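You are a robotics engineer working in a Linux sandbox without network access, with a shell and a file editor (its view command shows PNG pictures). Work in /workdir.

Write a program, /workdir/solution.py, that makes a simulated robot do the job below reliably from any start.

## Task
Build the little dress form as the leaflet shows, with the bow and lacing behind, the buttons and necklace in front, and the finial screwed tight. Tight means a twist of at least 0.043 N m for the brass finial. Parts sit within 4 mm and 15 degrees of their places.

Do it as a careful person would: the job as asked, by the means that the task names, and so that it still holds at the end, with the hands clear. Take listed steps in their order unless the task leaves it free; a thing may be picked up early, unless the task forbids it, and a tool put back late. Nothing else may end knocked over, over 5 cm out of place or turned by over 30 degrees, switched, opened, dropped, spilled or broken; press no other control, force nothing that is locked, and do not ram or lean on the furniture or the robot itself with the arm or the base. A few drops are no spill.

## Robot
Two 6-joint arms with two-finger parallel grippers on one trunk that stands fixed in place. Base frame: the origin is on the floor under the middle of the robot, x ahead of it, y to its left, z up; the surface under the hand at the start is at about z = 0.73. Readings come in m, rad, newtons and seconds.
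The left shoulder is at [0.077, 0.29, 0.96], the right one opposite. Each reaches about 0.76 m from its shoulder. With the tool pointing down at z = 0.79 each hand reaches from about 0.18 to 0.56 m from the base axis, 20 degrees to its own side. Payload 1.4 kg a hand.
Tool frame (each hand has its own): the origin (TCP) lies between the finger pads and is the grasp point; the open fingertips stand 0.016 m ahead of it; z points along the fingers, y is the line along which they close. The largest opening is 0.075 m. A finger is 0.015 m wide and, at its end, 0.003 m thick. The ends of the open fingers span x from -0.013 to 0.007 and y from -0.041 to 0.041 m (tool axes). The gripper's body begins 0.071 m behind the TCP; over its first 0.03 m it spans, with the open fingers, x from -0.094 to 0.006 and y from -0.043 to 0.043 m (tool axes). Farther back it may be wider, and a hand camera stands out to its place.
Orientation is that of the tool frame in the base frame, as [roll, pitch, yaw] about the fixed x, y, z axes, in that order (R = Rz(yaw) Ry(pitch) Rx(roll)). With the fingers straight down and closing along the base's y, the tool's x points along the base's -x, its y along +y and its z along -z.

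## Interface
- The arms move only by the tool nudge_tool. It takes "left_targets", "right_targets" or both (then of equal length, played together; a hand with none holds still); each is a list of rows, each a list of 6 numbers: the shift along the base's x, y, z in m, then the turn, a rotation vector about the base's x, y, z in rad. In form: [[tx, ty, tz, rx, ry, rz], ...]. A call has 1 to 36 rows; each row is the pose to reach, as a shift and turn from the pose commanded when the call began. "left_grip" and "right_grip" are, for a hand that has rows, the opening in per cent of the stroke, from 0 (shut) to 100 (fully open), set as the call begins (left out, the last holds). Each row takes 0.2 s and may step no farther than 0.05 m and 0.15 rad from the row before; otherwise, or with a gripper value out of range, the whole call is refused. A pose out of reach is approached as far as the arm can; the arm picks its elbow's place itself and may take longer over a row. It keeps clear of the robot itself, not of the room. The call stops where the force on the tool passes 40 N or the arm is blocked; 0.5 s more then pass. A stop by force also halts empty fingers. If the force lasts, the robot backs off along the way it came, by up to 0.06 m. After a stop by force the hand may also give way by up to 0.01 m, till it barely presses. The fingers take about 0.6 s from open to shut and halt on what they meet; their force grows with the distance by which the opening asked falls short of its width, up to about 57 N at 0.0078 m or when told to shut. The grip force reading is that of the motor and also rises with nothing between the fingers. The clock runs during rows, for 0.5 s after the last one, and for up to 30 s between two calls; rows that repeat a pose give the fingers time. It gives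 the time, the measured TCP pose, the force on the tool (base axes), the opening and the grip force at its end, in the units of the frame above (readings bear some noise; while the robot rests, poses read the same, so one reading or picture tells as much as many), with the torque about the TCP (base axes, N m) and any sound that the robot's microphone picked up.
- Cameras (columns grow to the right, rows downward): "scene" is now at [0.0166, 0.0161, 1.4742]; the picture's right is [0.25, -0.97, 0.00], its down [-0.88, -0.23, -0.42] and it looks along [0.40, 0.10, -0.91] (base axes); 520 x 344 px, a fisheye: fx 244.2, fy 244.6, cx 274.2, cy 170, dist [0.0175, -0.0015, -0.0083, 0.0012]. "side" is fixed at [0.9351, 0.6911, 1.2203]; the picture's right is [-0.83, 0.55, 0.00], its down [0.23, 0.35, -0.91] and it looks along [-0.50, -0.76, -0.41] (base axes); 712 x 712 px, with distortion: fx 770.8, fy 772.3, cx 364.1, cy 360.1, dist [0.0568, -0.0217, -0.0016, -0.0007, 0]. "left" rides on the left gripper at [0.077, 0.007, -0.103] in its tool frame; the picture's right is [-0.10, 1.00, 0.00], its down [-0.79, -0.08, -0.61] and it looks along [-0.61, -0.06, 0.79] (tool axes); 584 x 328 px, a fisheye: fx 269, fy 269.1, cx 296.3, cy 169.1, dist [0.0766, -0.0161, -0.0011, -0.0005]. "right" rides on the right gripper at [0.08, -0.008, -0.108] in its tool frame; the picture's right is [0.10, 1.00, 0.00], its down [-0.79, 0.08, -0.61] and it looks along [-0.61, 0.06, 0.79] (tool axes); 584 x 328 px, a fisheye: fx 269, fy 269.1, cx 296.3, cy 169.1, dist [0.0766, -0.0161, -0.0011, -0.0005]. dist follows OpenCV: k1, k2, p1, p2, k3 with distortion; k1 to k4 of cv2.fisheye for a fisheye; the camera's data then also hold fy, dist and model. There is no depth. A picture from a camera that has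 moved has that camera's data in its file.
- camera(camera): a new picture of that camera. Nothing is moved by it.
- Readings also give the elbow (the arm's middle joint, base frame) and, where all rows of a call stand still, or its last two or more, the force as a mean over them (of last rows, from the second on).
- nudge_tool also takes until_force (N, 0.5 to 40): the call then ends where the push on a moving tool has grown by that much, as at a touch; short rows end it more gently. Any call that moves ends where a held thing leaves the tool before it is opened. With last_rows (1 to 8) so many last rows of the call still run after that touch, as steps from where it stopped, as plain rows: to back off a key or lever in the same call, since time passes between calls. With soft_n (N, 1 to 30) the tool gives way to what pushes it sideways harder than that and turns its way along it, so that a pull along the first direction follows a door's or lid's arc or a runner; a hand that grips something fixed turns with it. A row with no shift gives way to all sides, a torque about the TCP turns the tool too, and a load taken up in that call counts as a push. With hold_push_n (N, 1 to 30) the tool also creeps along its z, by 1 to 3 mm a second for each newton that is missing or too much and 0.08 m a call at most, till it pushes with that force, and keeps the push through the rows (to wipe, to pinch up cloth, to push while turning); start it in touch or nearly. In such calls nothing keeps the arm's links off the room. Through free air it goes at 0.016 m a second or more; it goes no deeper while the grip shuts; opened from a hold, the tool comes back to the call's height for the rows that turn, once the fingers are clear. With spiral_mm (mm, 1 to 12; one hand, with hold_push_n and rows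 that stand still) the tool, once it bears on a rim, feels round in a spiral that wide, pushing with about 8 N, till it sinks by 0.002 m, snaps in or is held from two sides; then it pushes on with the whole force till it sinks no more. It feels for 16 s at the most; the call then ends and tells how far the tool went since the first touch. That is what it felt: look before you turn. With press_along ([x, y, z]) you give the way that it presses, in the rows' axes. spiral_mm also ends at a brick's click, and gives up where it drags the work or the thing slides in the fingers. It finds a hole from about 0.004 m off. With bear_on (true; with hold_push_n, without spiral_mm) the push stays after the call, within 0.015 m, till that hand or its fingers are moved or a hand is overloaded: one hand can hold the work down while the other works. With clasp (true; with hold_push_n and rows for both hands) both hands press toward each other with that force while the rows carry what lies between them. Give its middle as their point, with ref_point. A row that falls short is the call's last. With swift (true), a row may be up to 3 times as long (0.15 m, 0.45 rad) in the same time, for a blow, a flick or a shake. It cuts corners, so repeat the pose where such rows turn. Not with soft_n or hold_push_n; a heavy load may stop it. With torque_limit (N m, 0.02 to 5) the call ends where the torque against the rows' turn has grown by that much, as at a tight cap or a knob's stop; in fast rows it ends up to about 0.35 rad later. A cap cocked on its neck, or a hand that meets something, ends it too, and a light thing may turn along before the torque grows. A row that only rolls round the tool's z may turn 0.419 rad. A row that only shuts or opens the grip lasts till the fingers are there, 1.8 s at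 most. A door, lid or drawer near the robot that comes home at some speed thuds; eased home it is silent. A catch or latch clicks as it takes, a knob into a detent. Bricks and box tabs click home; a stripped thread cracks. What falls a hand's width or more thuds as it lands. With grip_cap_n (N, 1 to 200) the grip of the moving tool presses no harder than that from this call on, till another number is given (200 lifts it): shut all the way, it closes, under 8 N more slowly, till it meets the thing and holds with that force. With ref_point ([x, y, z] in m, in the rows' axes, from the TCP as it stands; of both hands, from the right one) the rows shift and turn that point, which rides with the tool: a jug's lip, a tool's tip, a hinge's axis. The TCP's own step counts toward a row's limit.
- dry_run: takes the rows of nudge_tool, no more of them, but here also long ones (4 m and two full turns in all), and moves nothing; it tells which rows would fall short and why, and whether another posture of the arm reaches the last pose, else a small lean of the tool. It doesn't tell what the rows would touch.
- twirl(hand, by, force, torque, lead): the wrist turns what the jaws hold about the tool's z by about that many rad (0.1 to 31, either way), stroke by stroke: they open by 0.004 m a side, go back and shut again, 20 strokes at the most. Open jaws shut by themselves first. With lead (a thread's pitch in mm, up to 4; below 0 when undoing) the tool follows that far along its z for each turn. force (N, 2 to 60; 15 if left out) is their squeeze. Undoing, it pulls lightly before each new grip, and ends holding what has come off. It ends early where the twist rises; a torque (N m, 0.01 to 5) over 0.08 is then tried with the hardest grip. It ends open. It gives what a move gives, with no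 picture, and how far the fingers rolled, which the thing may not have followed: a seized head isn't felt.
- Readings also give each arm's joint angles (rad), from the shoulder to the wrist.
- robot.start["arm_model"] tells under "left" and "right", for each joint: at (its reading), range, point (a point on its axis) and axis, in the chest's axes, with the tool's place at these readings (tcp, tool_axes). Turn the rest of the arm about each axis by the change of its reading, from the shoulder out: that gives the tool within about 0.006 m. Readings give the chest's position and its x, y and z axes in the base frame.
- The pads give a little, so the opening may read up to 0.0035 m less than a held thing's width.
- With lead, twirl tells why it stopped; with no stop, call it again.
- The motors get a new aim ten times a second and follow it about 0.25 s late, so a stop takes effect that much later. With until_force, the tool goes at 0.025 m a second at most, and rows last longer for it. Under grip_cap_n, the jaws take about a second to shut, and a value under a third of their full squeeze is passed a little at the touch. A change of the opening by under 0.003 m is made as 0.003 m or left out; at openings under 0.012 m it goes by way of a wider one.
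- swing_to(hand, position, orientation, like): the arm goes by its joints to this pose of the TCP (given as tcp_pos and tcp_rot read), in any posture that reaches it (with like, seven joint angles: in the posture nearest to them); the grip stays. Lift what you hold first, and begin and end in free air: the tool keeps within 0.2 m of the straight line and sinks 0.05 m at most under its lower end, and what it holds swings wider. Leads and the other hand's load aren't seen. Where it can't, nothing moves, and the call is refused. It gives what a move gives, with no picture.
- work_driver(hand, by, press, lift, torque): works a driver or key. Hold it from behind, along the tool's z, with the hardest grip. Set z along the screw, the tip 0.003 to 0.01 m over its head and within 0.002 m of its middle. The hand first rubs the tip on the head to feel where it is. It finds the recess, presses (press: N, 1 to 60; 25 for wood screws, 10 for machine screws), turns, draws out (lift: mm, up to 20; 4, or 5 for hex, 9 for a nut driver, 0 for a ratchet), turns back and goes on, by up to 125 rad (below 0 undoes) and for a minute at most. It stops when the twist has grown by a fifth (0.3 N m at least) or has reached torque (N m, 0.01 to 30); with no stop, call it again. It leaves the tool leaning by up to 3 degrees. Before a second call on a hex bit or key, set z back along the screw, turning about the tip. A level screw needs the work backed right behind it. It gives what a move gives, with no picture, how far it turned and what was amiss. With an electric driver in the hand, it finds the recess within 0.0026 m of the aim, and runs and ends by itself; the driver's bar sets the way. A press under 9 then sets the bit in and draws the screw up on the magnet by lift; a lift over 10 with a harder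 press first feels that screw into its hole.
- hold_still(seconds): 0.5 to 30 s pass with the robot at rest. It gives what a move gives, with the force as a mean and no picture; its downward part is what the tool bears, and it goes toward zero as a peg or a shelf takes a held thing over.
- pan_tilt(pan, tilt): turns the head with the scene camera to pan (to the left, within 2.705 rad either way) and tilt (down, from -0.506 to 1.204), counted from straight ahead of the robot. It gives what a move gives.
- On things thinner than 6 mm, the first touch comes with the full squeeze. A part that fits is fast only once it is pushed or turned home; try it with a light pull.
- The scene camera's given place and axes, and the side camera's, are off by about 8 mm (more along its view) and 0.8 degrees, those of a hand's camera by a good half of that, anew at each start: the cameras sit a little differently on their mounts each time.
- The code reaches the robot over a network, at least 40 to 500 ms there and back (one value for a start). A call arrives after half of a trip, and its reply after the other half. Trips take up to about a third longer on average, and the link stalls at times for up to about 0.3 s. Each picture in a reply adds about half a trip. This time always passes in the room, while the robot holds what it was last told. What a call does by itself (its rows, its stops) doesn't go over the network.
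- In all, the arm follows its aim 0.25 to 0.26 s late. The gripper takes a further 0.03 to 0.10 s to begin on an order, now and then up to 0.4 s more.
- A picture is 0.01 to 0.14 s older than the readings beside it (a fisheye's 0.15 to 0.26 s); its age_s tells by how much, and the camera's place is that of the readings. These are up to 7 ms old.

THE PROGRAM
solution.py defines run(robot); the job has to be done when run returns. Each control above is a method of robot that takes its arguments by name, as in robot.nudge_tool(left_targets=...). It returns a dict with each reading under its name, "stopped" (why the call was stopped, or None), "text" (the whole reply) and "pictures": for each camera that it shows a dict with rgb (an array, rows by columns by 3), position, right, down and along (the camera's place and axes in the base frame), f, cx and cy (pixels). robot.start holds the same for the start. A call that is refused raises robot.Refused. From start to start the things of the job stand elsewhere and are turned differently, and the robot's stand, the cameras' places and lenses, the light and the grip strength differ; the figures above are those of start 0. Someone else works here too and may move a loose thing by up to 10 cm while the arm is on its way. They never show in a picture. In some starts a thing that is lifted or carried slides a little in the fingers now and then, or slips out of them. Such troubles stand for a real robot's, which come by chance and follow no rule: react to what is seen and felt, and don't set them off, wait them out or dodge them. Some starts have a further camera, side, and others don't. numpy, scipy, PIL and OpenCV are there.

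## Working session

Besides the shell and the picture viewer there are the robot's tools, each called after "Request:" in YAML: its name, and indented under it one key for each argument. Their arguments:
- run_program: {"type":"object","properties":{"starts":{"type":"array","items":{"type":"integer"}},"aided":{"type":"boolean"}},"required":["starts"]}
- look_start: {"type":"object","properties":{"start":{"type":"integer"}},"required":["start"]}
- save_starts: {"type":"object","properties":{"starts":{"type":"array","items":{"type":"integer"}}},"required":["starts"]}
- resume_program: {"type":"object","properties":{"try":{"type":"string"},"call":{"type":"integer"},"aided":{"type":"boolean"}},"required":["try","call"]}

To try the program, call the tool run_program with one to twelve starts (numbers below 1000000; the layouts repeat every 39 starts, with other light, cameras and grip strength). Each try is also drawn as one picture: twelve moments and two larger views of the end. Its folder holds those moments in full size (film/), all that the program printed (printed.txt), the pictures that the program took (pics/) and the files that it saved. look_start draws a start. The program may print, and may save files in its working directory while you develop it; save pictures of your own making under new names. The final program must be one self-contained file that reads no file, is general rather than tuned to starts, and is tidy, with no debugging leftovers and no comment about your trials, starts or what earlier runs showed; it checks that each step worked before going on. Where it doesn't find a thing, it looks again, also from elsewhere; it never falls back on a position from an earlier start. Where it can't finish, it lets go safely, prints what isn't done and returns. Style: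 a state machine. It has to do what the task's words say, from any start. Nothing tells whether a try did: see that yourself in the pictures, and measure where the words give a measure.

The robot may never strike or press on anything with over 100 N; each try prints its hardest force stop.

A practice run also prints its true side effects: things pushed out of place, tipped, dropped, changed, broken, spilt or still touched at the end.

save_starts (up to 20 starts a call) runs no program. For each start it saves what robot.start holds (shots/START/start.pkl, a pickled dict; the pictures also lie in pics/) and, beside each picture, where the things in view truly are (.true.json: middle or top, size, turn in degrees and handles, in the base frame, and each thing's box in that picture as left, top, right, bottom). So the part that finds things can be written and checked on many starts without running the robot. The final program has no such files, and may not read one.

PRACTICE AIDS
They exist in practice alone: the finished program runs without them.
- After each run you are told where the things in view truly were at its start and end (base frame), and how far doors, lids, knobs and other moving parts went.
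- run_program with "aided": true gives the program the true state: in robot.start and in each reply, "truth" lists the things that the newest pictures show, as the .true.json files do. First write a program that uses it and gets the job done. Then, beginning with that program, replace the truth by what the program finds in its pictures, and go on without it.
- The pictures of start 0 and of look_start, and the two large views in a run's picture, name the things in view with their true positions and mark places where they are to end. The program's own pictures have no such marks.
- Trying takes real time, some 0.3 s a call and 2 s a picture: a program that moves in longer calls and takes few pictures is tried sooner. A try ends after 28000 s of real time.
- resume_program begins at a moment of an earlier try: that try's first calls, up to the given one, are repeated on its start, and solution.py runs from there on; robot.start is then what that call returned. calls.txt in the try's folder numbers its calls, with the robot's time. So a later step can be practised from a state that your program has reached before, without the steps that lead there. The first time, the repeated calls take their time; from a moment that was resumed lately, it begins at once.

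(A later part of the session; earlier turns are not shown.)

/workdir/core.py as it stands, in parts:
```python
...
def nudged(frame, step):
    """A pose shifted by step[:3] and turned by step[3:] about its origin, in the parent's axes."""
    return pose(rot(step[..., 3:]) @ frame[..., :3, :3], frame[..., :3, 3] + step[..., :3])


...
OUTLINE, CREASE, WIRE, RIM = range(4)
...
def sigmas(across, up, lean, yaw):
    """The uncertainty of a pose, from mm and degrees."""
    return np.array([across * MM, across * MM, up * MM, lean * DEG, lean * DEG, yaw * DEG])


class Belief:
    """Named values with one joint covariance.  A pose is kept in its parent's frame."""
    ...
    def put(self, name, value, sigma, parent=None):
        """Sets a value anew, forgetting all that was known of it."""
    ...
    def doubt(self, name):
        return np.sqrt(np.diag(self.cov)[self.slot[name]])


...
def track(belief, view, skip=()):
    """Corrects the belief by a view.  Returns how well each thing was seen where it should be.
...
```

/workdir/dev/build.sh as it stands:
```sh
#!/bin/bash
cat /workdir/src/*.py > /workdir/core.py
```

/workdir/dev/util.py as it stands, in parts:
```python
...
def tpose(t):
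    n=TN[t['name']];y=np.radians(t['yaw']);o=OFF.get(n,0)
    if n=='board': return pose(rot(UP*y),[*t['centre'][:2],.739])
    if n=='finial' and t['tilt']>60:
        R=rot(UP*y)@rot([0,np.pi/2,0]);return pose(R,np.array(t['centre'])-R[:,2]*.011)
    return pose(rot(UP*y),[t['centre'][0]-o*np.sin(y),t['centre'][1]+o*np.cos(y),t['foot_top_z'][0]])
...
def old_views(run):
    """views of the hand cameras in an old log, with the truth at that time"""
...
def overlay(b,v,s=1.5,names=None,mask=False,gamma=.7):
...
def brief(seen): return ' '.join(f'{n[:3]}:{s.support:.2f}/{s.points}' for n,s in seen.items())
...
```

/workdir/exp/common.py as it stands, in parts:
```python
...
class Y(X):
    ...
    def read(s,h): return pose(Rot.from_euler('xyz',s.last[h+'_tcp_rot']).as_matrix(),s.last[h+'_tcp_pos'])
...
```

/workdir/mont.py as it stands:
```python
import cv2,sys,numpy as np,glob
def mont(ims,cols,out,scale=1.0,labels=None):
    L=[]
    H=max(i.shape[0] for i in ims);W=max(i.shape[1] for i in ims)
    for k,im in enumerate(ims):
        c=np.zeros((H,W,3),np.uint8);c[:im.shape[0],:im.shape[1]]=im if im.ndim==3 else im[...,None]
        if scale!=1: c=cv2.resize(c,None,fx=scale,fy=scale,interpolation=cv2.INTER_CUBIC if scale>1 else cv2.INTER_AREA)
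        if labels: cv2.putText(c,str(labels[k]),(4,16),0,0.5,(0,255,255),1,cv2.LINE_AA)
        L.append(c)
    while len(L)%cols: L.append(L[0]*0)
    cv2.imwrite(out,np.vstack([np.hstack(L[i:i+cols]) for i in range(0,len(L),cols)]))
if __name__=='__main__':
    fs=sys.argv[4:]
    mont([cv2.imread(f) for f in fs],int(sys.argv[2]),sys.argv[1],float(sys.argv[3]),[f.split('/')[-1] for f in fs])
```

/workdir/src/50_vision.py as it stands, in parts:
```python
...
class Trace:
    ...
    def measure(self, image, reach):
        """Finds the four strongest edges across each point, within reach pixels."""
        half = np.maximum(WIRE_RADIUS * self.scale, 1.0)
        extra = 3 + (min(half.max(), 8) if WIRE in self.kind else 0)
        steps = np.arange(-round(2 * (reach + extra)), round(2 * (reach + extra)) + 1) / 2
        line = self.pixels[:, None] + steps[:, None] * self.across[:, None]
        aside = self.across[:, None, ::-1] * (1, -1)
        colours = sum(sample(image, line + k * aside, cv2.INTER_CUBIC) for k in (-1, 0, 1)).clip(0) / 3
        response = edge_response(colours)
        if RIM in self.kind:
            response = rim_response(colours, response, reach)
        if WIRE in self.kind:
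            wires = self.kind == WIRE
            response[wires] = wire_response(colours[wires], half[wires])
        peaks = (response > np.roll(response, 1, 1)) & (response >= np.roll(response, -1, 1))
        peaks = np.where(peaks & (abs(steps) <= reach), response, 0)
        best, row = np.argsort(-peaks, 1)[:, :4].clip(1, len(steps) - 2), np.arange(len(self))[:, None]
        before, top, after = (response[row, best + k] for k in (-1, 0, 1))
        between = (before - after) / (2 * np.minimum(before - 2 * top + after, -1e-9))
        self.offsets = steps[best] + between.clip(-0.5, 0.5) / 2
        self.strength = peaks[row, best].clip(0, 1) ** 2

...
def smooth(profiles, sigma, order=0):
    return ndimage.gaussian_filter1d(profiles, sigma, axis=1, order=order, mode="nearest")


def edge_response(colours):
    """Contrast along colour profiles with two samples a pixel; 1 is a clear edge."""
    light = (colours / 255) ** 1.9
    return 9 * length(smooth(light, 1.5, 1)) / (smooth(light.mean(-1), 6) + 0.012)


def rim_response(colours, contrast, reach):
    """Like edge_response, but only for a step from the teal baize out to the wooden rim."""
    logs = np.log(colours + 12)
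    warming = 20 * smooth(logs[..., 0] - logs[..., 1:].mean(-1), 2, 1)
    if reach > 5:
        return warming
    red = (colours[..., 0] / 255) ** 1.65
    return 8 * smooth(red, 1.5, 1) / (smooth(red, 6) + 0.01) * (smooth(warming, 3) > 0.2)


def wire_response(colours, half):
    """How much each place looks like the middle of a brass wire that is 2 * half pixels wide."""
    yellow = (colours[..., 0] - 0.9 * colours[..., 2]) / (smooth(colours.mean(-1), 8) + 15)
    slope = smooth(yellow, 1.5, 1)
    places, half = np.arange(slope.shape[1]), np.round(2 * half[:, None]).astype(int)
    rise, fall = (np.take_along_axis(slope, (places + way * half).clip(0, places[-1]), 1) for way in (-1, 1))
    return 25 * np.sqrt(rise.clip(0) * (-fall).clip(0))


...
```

```bash
cd /workdir; cat dev/util.py dev/t_track.py
```

```text
import sys; sys.path.insert(0,'/workdir')
import core
from core import *
import pickle, time
from mont import mont
np.set_printoptions(precision=2,suppress=True,linewidth=190)
TN={'cast foot':'foot','turned column':'column','large skirt hoop':'large hoop','middle skirt hoop':'middle hoop','small skirt hoop':'small hoop','hip block':'hip','corset block':'corset','bust block':'bust','neck piece':'neck','brass finial':'finial','teal project board':'board'}
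OFF={'hip':-.005,'corset':.0026,'bust':.0033}
def tpose(t):
    n=TN[t['name']];y=np.radians(t['yaw']);o=OFF.get(n,0)
    if n=='board': return pose(rot(UP*y),[*t['centre'][:2],.739])
    if n=='finial' and t['tilt']>60:
        R=rot(UP*y)@rot([0,np.pi/2,0]);return pose(R,np.array(t['centre'])-R[:,2]*.011)
    return pose(rot(UP*y),[t['centre'][0]-o*np.sin(y),t['centre'][1]+o*np.cos(y),t['foot_top_z'][0]])
def readlog(path):
    L=[]
    with open(path,'rb') as f:
        while True:
            try: x=pickle.load(f)
            except EOFError: break
            if isinstance(x,list): L+=x
            else: L.append(x)
    return L
def old_views(run):
    """views of the hand cameras in an old log, with the truth at that time"""
    L=readlog(f'/workdir/runs/{run}/log.pkl');post={};T={};out=[]
    for name,k,r in L:
        if 't' in r:
            for h in SIDE:
                q=np.array(r[h+'_joint angles'])[JOINTS_READ]
                sense=np.clip(post[h].sense+(q-post[h].q)/.004,-1,1) if h in post else np.zeros(6)
                post[h]=Posture(q,sense,r[h+'_width'])
        now=set()
        for t in r.get('truth',[]):
            if t['name'] in TN: T[TN[t['name']]]=t;now.add(TN[t['name']])
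        if name=='camera' and k['camera'] in SIDE:
            v=View(k['camera'],r['pictures'][k['camera']],post);v.truth=dict(T);v.now=now;v.tag=r.get('tag','');out.append(v)
    return out
def dots(im,uv,col,s):
    for u in uv:
        if np.all(np.abs(u)<5000): cv2.circle(im,tuple(int(round(((a+.5)*s-.5)*8)) for a in u),int(5+s),col,-1,cv2.LINE_AA,3)
def overlay(b,v,s=1.5,names=None,mask=False,gamma=.7):
    im=cv2.resize((255*(v.rgb[:,:,::-1]/255.)**gamma).astype(np.uint8),None,fx=s,fy=s,interpolation=cv2.INTER_CUBIC)
    v.aim(b);fr={n:b.place(n) for n in b.parts()};img=v.rgb.astype(np.float32)
    if mask:
        m=cv2.resize(v.covered,im.shape[1::-1]);im[cv2.morphologyEx(m,cv2.MORPH_GRADIENT,np.ones((2,2),np.uint8))>0]=(255,0,255)
    for n in names or ['board',v.hand]+b.parts():
        if n is None: continue
        t=Trace(v,b,n);t.drop_hidden(v,fr)
        if len(t)<3: continue
        t.link(b,b.motion(v.camera));t.measure(img,3);w=t.match(np.zeros(len(b.cov)),.8)[1]
        dots(im,t.pixels[w>.5],(0,255,0),s);dots(im,t.pixels[w<=.5],(0,0,255),s)
    return im
def brief(seen): return ' '.join(f'{n[:3]}:{s.support:.2f}/{s.points}' for n,s in seen.items())
def err(A,B): return gap(A,B)*np.r_[[1000]*3,[57.3]*3]
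from util import *
ims=[]
for run in('005_start1','005_start2'):
  V=old_views(run);T=V[-1].truth
  for seed in range(3):
    b=Belief();b.put('board',nudged(tpose(T['board']),np.random.RandomState(seed).randn(6)*sigmas(10,0,0,1)),sigmas(12,1,.05,1.2))
    t0=time.time();order=np.random.RandomState(seed).permutation(len(V))[:20];o=''
    for k,i in enumerate(order):
        v=V[i];seen=track(b,v);s=seen.get('board');o+=f" {v.hand[0]}{s.support:.2f}" if s else ' --'
        if s and s.support<.6 and len(ims)<9 and seed==0: ims.append(overlay(b,v,1))
    print(o,round((time.time()-t0)/20,2))
    for h in SIDE: print('   ',b.value[h][:6]*57.3,b.value[h][24:]*1000,err(camera_mount(SIDE[h]),b.value[h+' camera']))
if ims: mont(ims,3,'/workdir/pics/a.png')
```

View /workdir/pics/a.png

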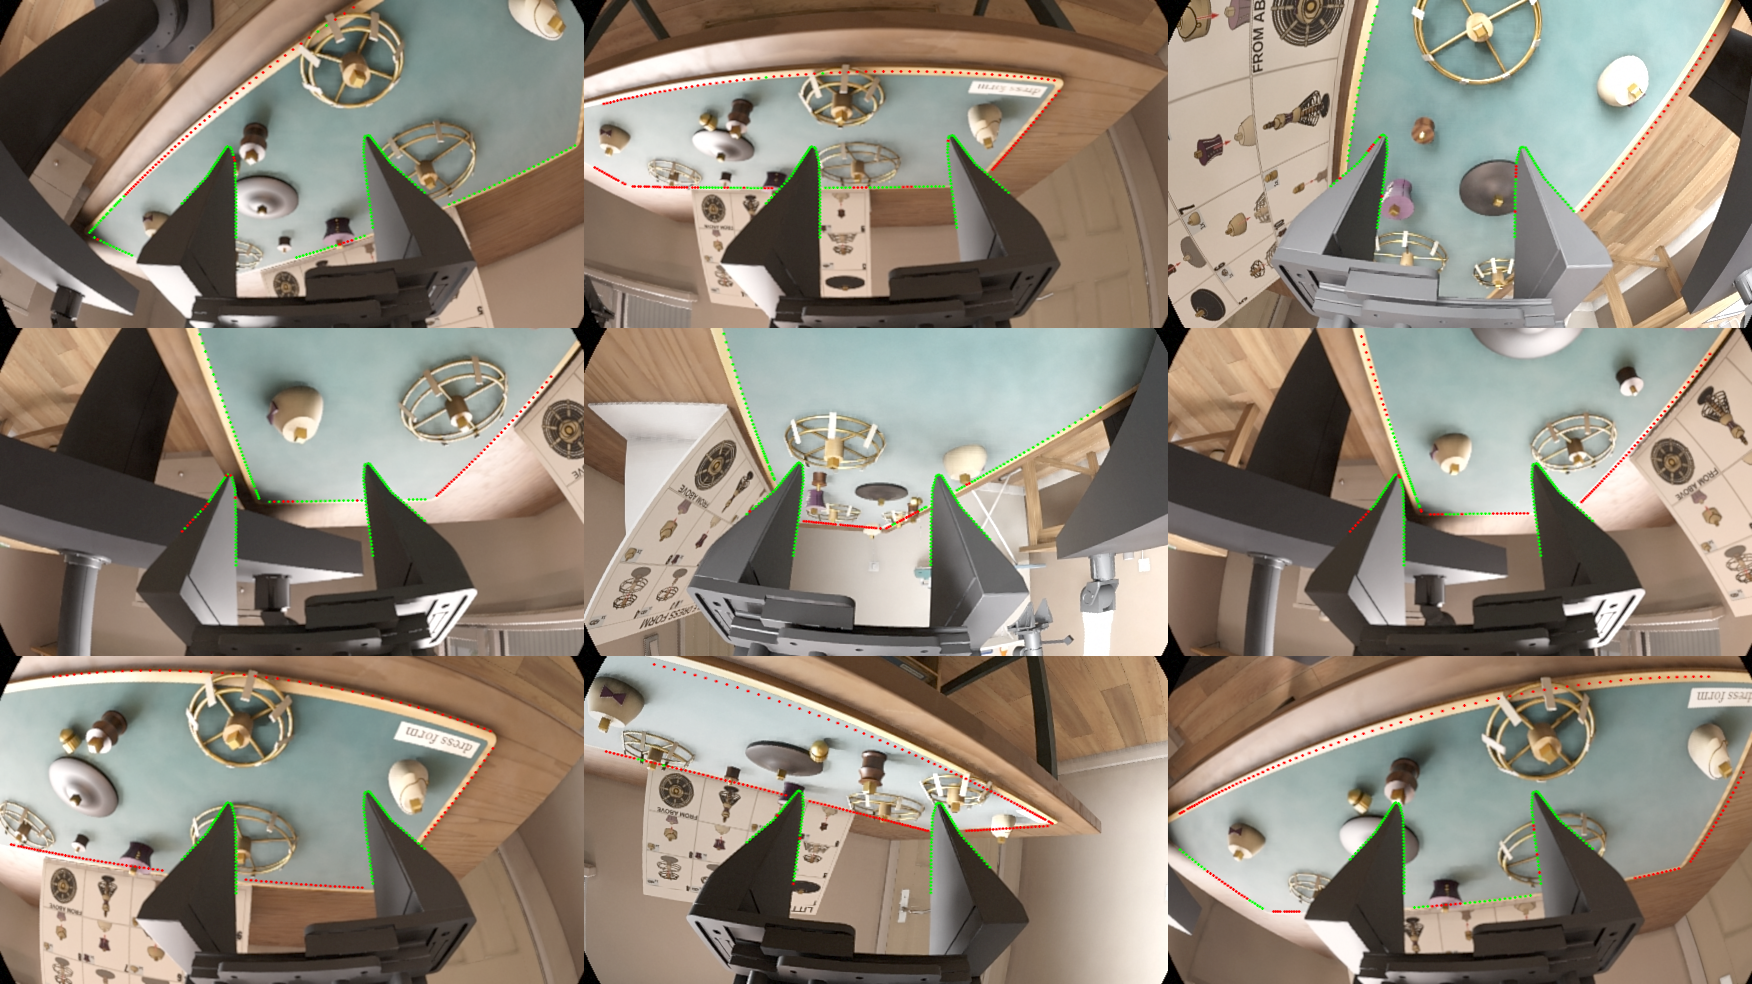

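View /workdir/start0/pics/000_scene.png

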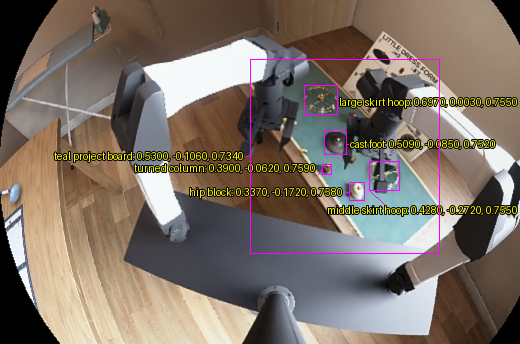

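```bash
cd /workdir/dev; cat > t_track2.py <<'E'
from util import *
ims=[]
run='005_start2'
V=old_views(run);T=V[-1].truth
for seed in (0,1):
    b=Belief();b.put('board',nudged(tpose(T['board']),np.random.RandomState(seed).randn(6)*sigmas(10,0,0,1)),sigmas(12,1,.05,1.2))
    order=np.random.RandomState(seed).permutation(len(V))[:6]
    for k,i in enumerate(order):
        v=V[i];seen=track(b,v);print(seed,i,v.hand,brief(seen),b.value[v.hand][:6]*57.3,b.doubt(v.hand)[:6]*57.3)
        ims.append(overlay(b,v,1))
mont(ims,3,'/workdir/pics/a.png')
E
export OMP_NUM_THREADS=1 OPENBLAS_NUM_THREADS=1; bash build.sh; python t_track2.py
```

```text
0 26 right rig:0.98/109 boa:1.00/139 [-0.    0.23  0.05  1.17  1.8   0.14] [0.67 0.66 0.66 1.01 0.94 1.26]
0 27 right rig:0.93/109 boa:1.00/53 [0.03 0.19 0.03 1.22 1.25 0.36] [0.66 0.6  0.66 0.91 0.65 1.19]
0 48 left lef:0.98/108 boa:0.53/125 [-0.03  0.17  0.03  0.47 -0.93 -0.41] [0.65 0.63 0.67 1.07 0.4  1.11]
0 22 right rig:0.93/109 boa:0.64/79 [-0.21  1.01  0.2  -0.09  2.13 -1.04] [0.57 0.52 0.66 0.79 0.53 0.51]
0 30 right rig:0.94/109 boa:0.64/100 [-0.21  0.91  0.24 -0.    2.2  -1.29] [0.57 0.47 0.65 0.75 0.47 0.49]
0 51 left lef:0.98/109 boa:0.35/180 [-0.08  0.17  0.02  0.34 -0.91  0.31] [0.65 0.63 0.67 1.06 0.36 0.92]
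1 19 right rig:0.94/109 boa:0.59/101 [-0.    0.12  0.06  0.93  2.37 -0.51] [0.69 0.66 0.67 1.36 1.11 1.5 ]
1 55 left lef:0.99/109 boa:0.94/110 [ 0.03  0.09 -0.04 -0.03 -0.3  -0.83] [0.65 0.64 0.67 0.96 0.48 1.12]
1 10 right rig:0.99/108 boa:0.76/128 [-0.44  0.33  0.25  0.86  0.98 -0.98] [0.56 0.55 0.65 0.88 0.25 0.56]
1 68 left lef:0.97/109 boa:0.84/92 [ 0.25  0.18 -0.01  0.43  0.06  0.2 ] [0.48 0.56 0.66 0.9  0.29 0.35]
1 53 left lef:0.97/109 boa:0.73/136 [ 0.09 -0.16  0.12  0.85 -0.44  0.06] [0.48 0.49 0.62 0.81 0.19 0.27]
1 26 right rig:0.99/108 boa:1.00/139 [-0.21 -0.05 -0.05  1.93  0.99 -0.4 ] [0.47 0.45 0.57 0.63 0.22 0.36]
```

View /workdir/pics/a.png

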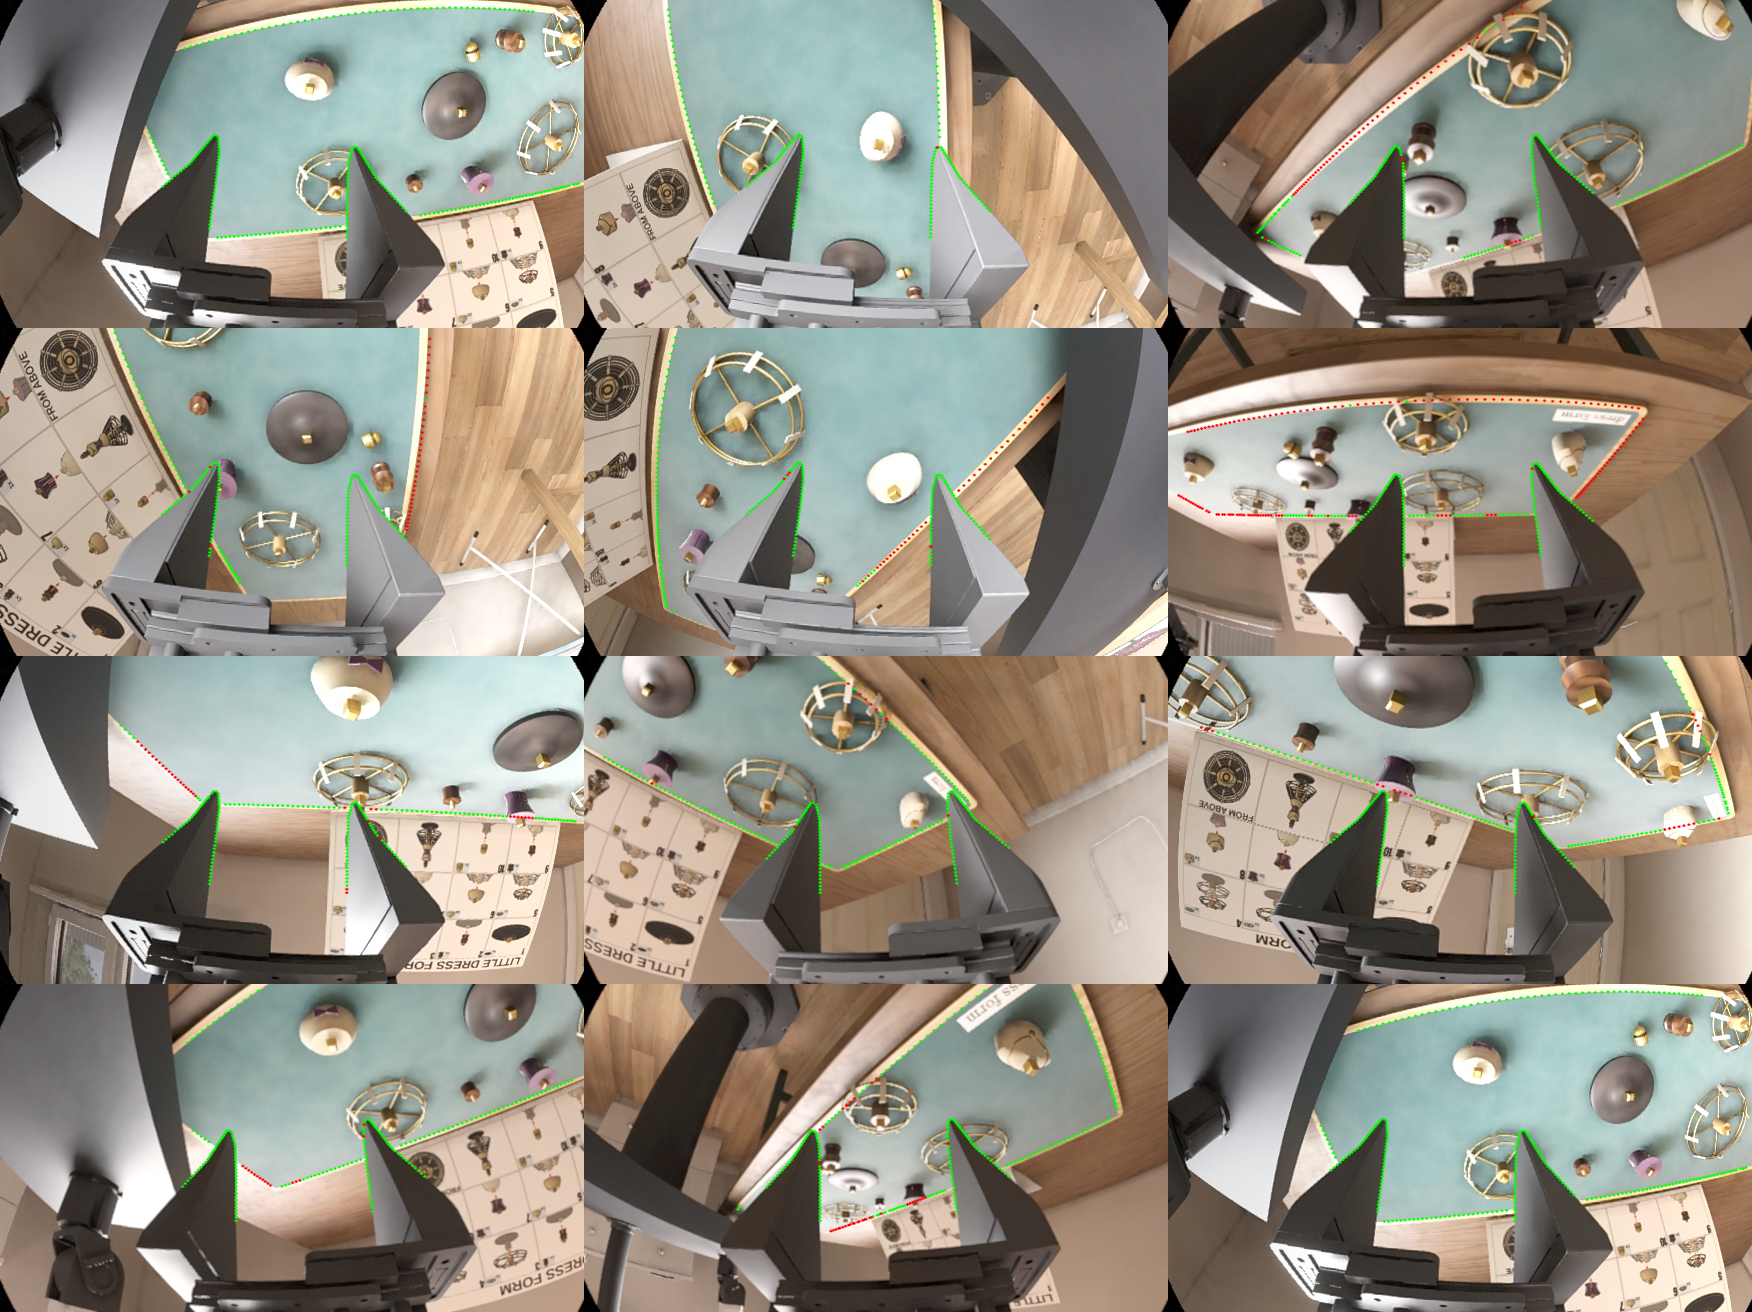

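```bash
cd /workdir/dev; python - <<'E'
import re
p='/workdir/src/50_vision.py';s=open(p).read()
old=s[s.index('def rim_response'):s.index('def wire_response')]
new='''def rim_response(colours, reach):
    """Like edge_response, but only for a step from the teal baize out to the wooden rim."""
    logs, red = np.log(colours + 12), (colours[..., 0] / 255) ** 1.65
    warming = 20 * smooth(logs[..., 0] - logs[..., 1:].mean(-1), 2, 1)
    brightening = 8 * smooth(red, 1.5, 1) / (smooth(red, 6) + 0.01)
    if reach > 5:
        return np.minimum(2 * warming, 2 * smooth(brightening, 1.5))
    return brightening * (smooth(warming, 3) > 0.2)


'''
s=s.replace(old,new).replace('''        response = edge_response(colours)
        if RIM in self.kind:
            response = rim_response(colours, response, reach)
''','''        response = rim_response(colours, reach) if RIM in self.kind else edge_response(colours)
''')
open(p,'w').write(s)
E
sed -i 's/range(3):/range(6):/; s/for h in SIDE: print.*/print("     ",*[b.value[h][:6]*57.3 for h in SIDE])/' t_track.py
export OMP_NUM_THREADS=1 OPENBLAS_NUM_THREADS=1; bash build.sh; python t_track.py
```

```text
 r0.97 r0.99 l0.99 r0.99 r0.95 l0.84 r0.81 l0.95 r0.71 l0.88 l0.95 r1.00 r0.99 l0.90 r0.91 l1.00 l0.82 l1.00 l1.00 r0.98 0.05
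      [ 0.18  0.12 -0.22 -0.42  1.27  3.21] [ 0.3  -0.04 -1.08 -4.84  1.55  2.15]
 r0.85 l1.00 r0.91 l0.95 l0.86 r0.97 l1.00 l0.95 r0.91 l0.95 l0.97 r0.99 r0.87 l0.62 r0.99 l0.94 r0.74 l0.96 r0.72 l1.00 0.05
      [ 0.41  0.32 -0.51 -0.22  1.2   2.95] [ 0.05  0.12 -0.88 -5.01  1.64  2.37]
 l0.81 r0.77 r0.47 l0.88 r0.69 l0.90 l0.65 l0.97 l0.99 r0.87 l0.93 l0.92 r0.63 l0.79 r0.73 l0.97 r0.62 r0.77 r0.68 l1.00 0.06
      [-0.39  0.14 -0.01 -0.57  1.36  3.51] [-0.84 -0.63 -0.4  -6.99 -2.06 -1.17]
 r0.83 r1.00 l1.00 r0.99 r0.92 r0.90 r0.99 l0.64 r0.99 l1.00 l0.97 l1.00 r0.83 l0.82 r0.98 r0.98 r0.67 l0.93 r0.94 l0.87 0.05
      [ 0.05 -0.36 -0.53  0.43  1.24  2.83] [ 0.38 -0.   -0.56 -5.52  1.66  2.47]
 r0.92 l0.94 l0.79 r0.80 r0.66 r0.97 r0.66 r0.82 l0.88 l0.84 r0.81 r0.80 l1.00 l0.88 l0.97 r0.70 r0.83 r0.81 r0.99 r0.72 0.05
      [ 1.69 -0.03 -0.17 -0.16  1.19  3.22] [ 0.85 -2.71  1.57 -4.8   2.04  4.5 ]
 l0.94 r0.76 l0.98 r0.91 l0.84 r0.91 r0.95 r0.70 l1.00 r0.89 l0.97 l0.95 r0.97 l0.93 l0.90 r0.99 r0.99 l0.97 r0.80 l0.68 0.05
      [-0.06  0.13 -0.8   0.29  1.23  3.22] [ 0.57 -0.22 -0.59 -5.14  1.68  2.23]
 r1.00 r1.00 l0.88 r0.96 r0.99 l0.57 r0.99 l0.62 r0.63 l0.62 l0.78 r0.84 r0.48 l0.80 r1.00 l0.94 l0.89 l0.57 l0.74 r1.00 0.06
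      [-0.04 -0.48  0.31  0.83 -0.23  0.18] [-0.21 -0.55  0.2   2.19  0.84 -0.39]
 r0.57 l0.94 r0.75 l0.83 l0.74 r1.00 l0.94 l0.95 r1.00 l0.62 l0.67 r0.47 r0.92 l0.80 r1.00 l0.74 r1.00 l0.78 r0.62 l1.00 0.06
      [ 0.14 -0.08 -0.12  1.06 -0.32  0.02] [-0.37 -0.47  0.47  1.7   0.97 -0.49]
 l0.67 r1.00 r1.00 l0.63 r0.84 l0.40 l0.62 l0.75 l0.88 r0.97 l0.57 l0.86 r0.97 l0.80 r0.75 l0.68 r0.92 r0.83 r1.00 l0.75 0.05
      [-0.16 -0.17  0.09  0.97 -0.07  0.18] [-0.23 -0.07 -0.13  2.06  0.85 -0.69]
 r0.65 r0.81 l0.91 r1.00 r0.73 r0.65 r0.46 l0.81 r1.00 l1.00 l0.76 l0.75 r0.78 l0.90 r1.00 r0.91 r0.92 l0.88 r0.97 l0.73 0.05
      [-0.22 -0.02 -0.32  1.25 -0.36  0.11] [ 0.05 -0.49  0.27  1.96  0.92 -0.41]
 r0.97 l0.84 l0.81 r0.98 r1.00 r1.00 r0.57 r1.00 l0.74 l0.58 r0.96 r1.00 l0.75 l0.86 l0.75 r0.75 r0.64 r0.99 r0.81 r0.92 0.06
      [-0.06 -0.45  0.28  1.01 -0.42 -0.05] [-0.15 -0.12 -0.15  2.15  0.84 -0.37]
 l0.75 r1.00 l1.00 r0.74 l0.57 r1.00 r0.97 r0.62 l0.74 r0.92 l0.68 l0.82 r1.00 l0.89 l0.40 r0.84 r1.00 l0.75 r0.82 l0.89 0.06
      [-0.55 -0.56  0.07  1.26 -0.26  0.21] [ 0.04 -0.27 -0.22  2.4   0.92 -0.66]
```

```bash
cd /workdir/dev; sed -i "s/run='005_start2'/run='005_start1'/; s/for seed in (0,1)/for seed in (2,4)/" t_track2.py; export OMP_NUM_THREADS=1 OPENBLAS_NUM_THREADS=1; python t_track2.py
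```

```text
2 67 left lef:1.00/109 boa:0.81/142 [-0.02 -0.08 -0.05 -1.12  1.93  1.76] [0.64 0.62 0.67 1.09 0.45 1.33]
2 35 right rig:0.91/108 boa:0.77/109 [-0.78 -0.96 -0.41 -5.8  -2.72 -0.51] [0.64 0.63 0.67 0.93 0.38 1.14]
2 1 right rig:0.99/108 boa:0.47/128 [-0.78 -0.96 -0.41 -5.77 -2.83 -0.56] [0.64 0.63 0.67 0.92 0.35 1.14]
2 71 left lef:0.97/107 boa:0.88/117 [-0.02 -0.04 -0.   -0.37  1.4   2.63] [0.57 0.58 0.67 0.85 0.17 0.53]
2 28 right rig:1.00/109 boa:0.69/84 [-1.3  -0.96 -0.27 -5.55 -3.1  -1.5 ] [0.52 0.57 0.65 0.84 0.25 0.4 ]
2 46 left lef:1.00/107 boa:0.90/118 [-0.49 -0.1   0.03 -0.31  1.43  2.76] [0.49 0.57 0.66 0.82 0.14 0.41]
4 29 right rig:0.97/108 boa:0.92/143 [ 0.16 -0.17 -0.24  0.05  2.15  3.44] [0.66 0.65 0.67 1.3  0.43 1.25]
4 68 left lef:1.00/107 boa:0.94/122 [ 0.08 -0.07 -0.06 -1.11  1.22  1.01] [0.65 0.65 0.66 1.06 0.39 1.24]
4 65 left lef:0.98/109 boa:0.79/108 [ 0.61 -0.15  0.29 -0.52  1.23  2.72] [0.57 0.6  0.66 0.86 0.2  0.6 ]
4 20 right rig:0.96/109 boa:0.80/134 [ 1.14  0.81 -0.16 -4.15  2.16  4.26] [0.6  0.6  0.66 0.85 0.27 0.79]
4 26 right rig:0.99/109 boa:0.66/139 [ 0.73  0.47 -0.43 -3.31  1.83  3.41] [0.56 0.56 0.64 0.7  0.19 0.65]
4 4 right rig:0.92/108 boa:0.97/67 [ 1.08  0.06 -0.96 -3.4   1.68  4.2 ] [0.53 0.55 0.6  0.69 0.17 0.48]
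```

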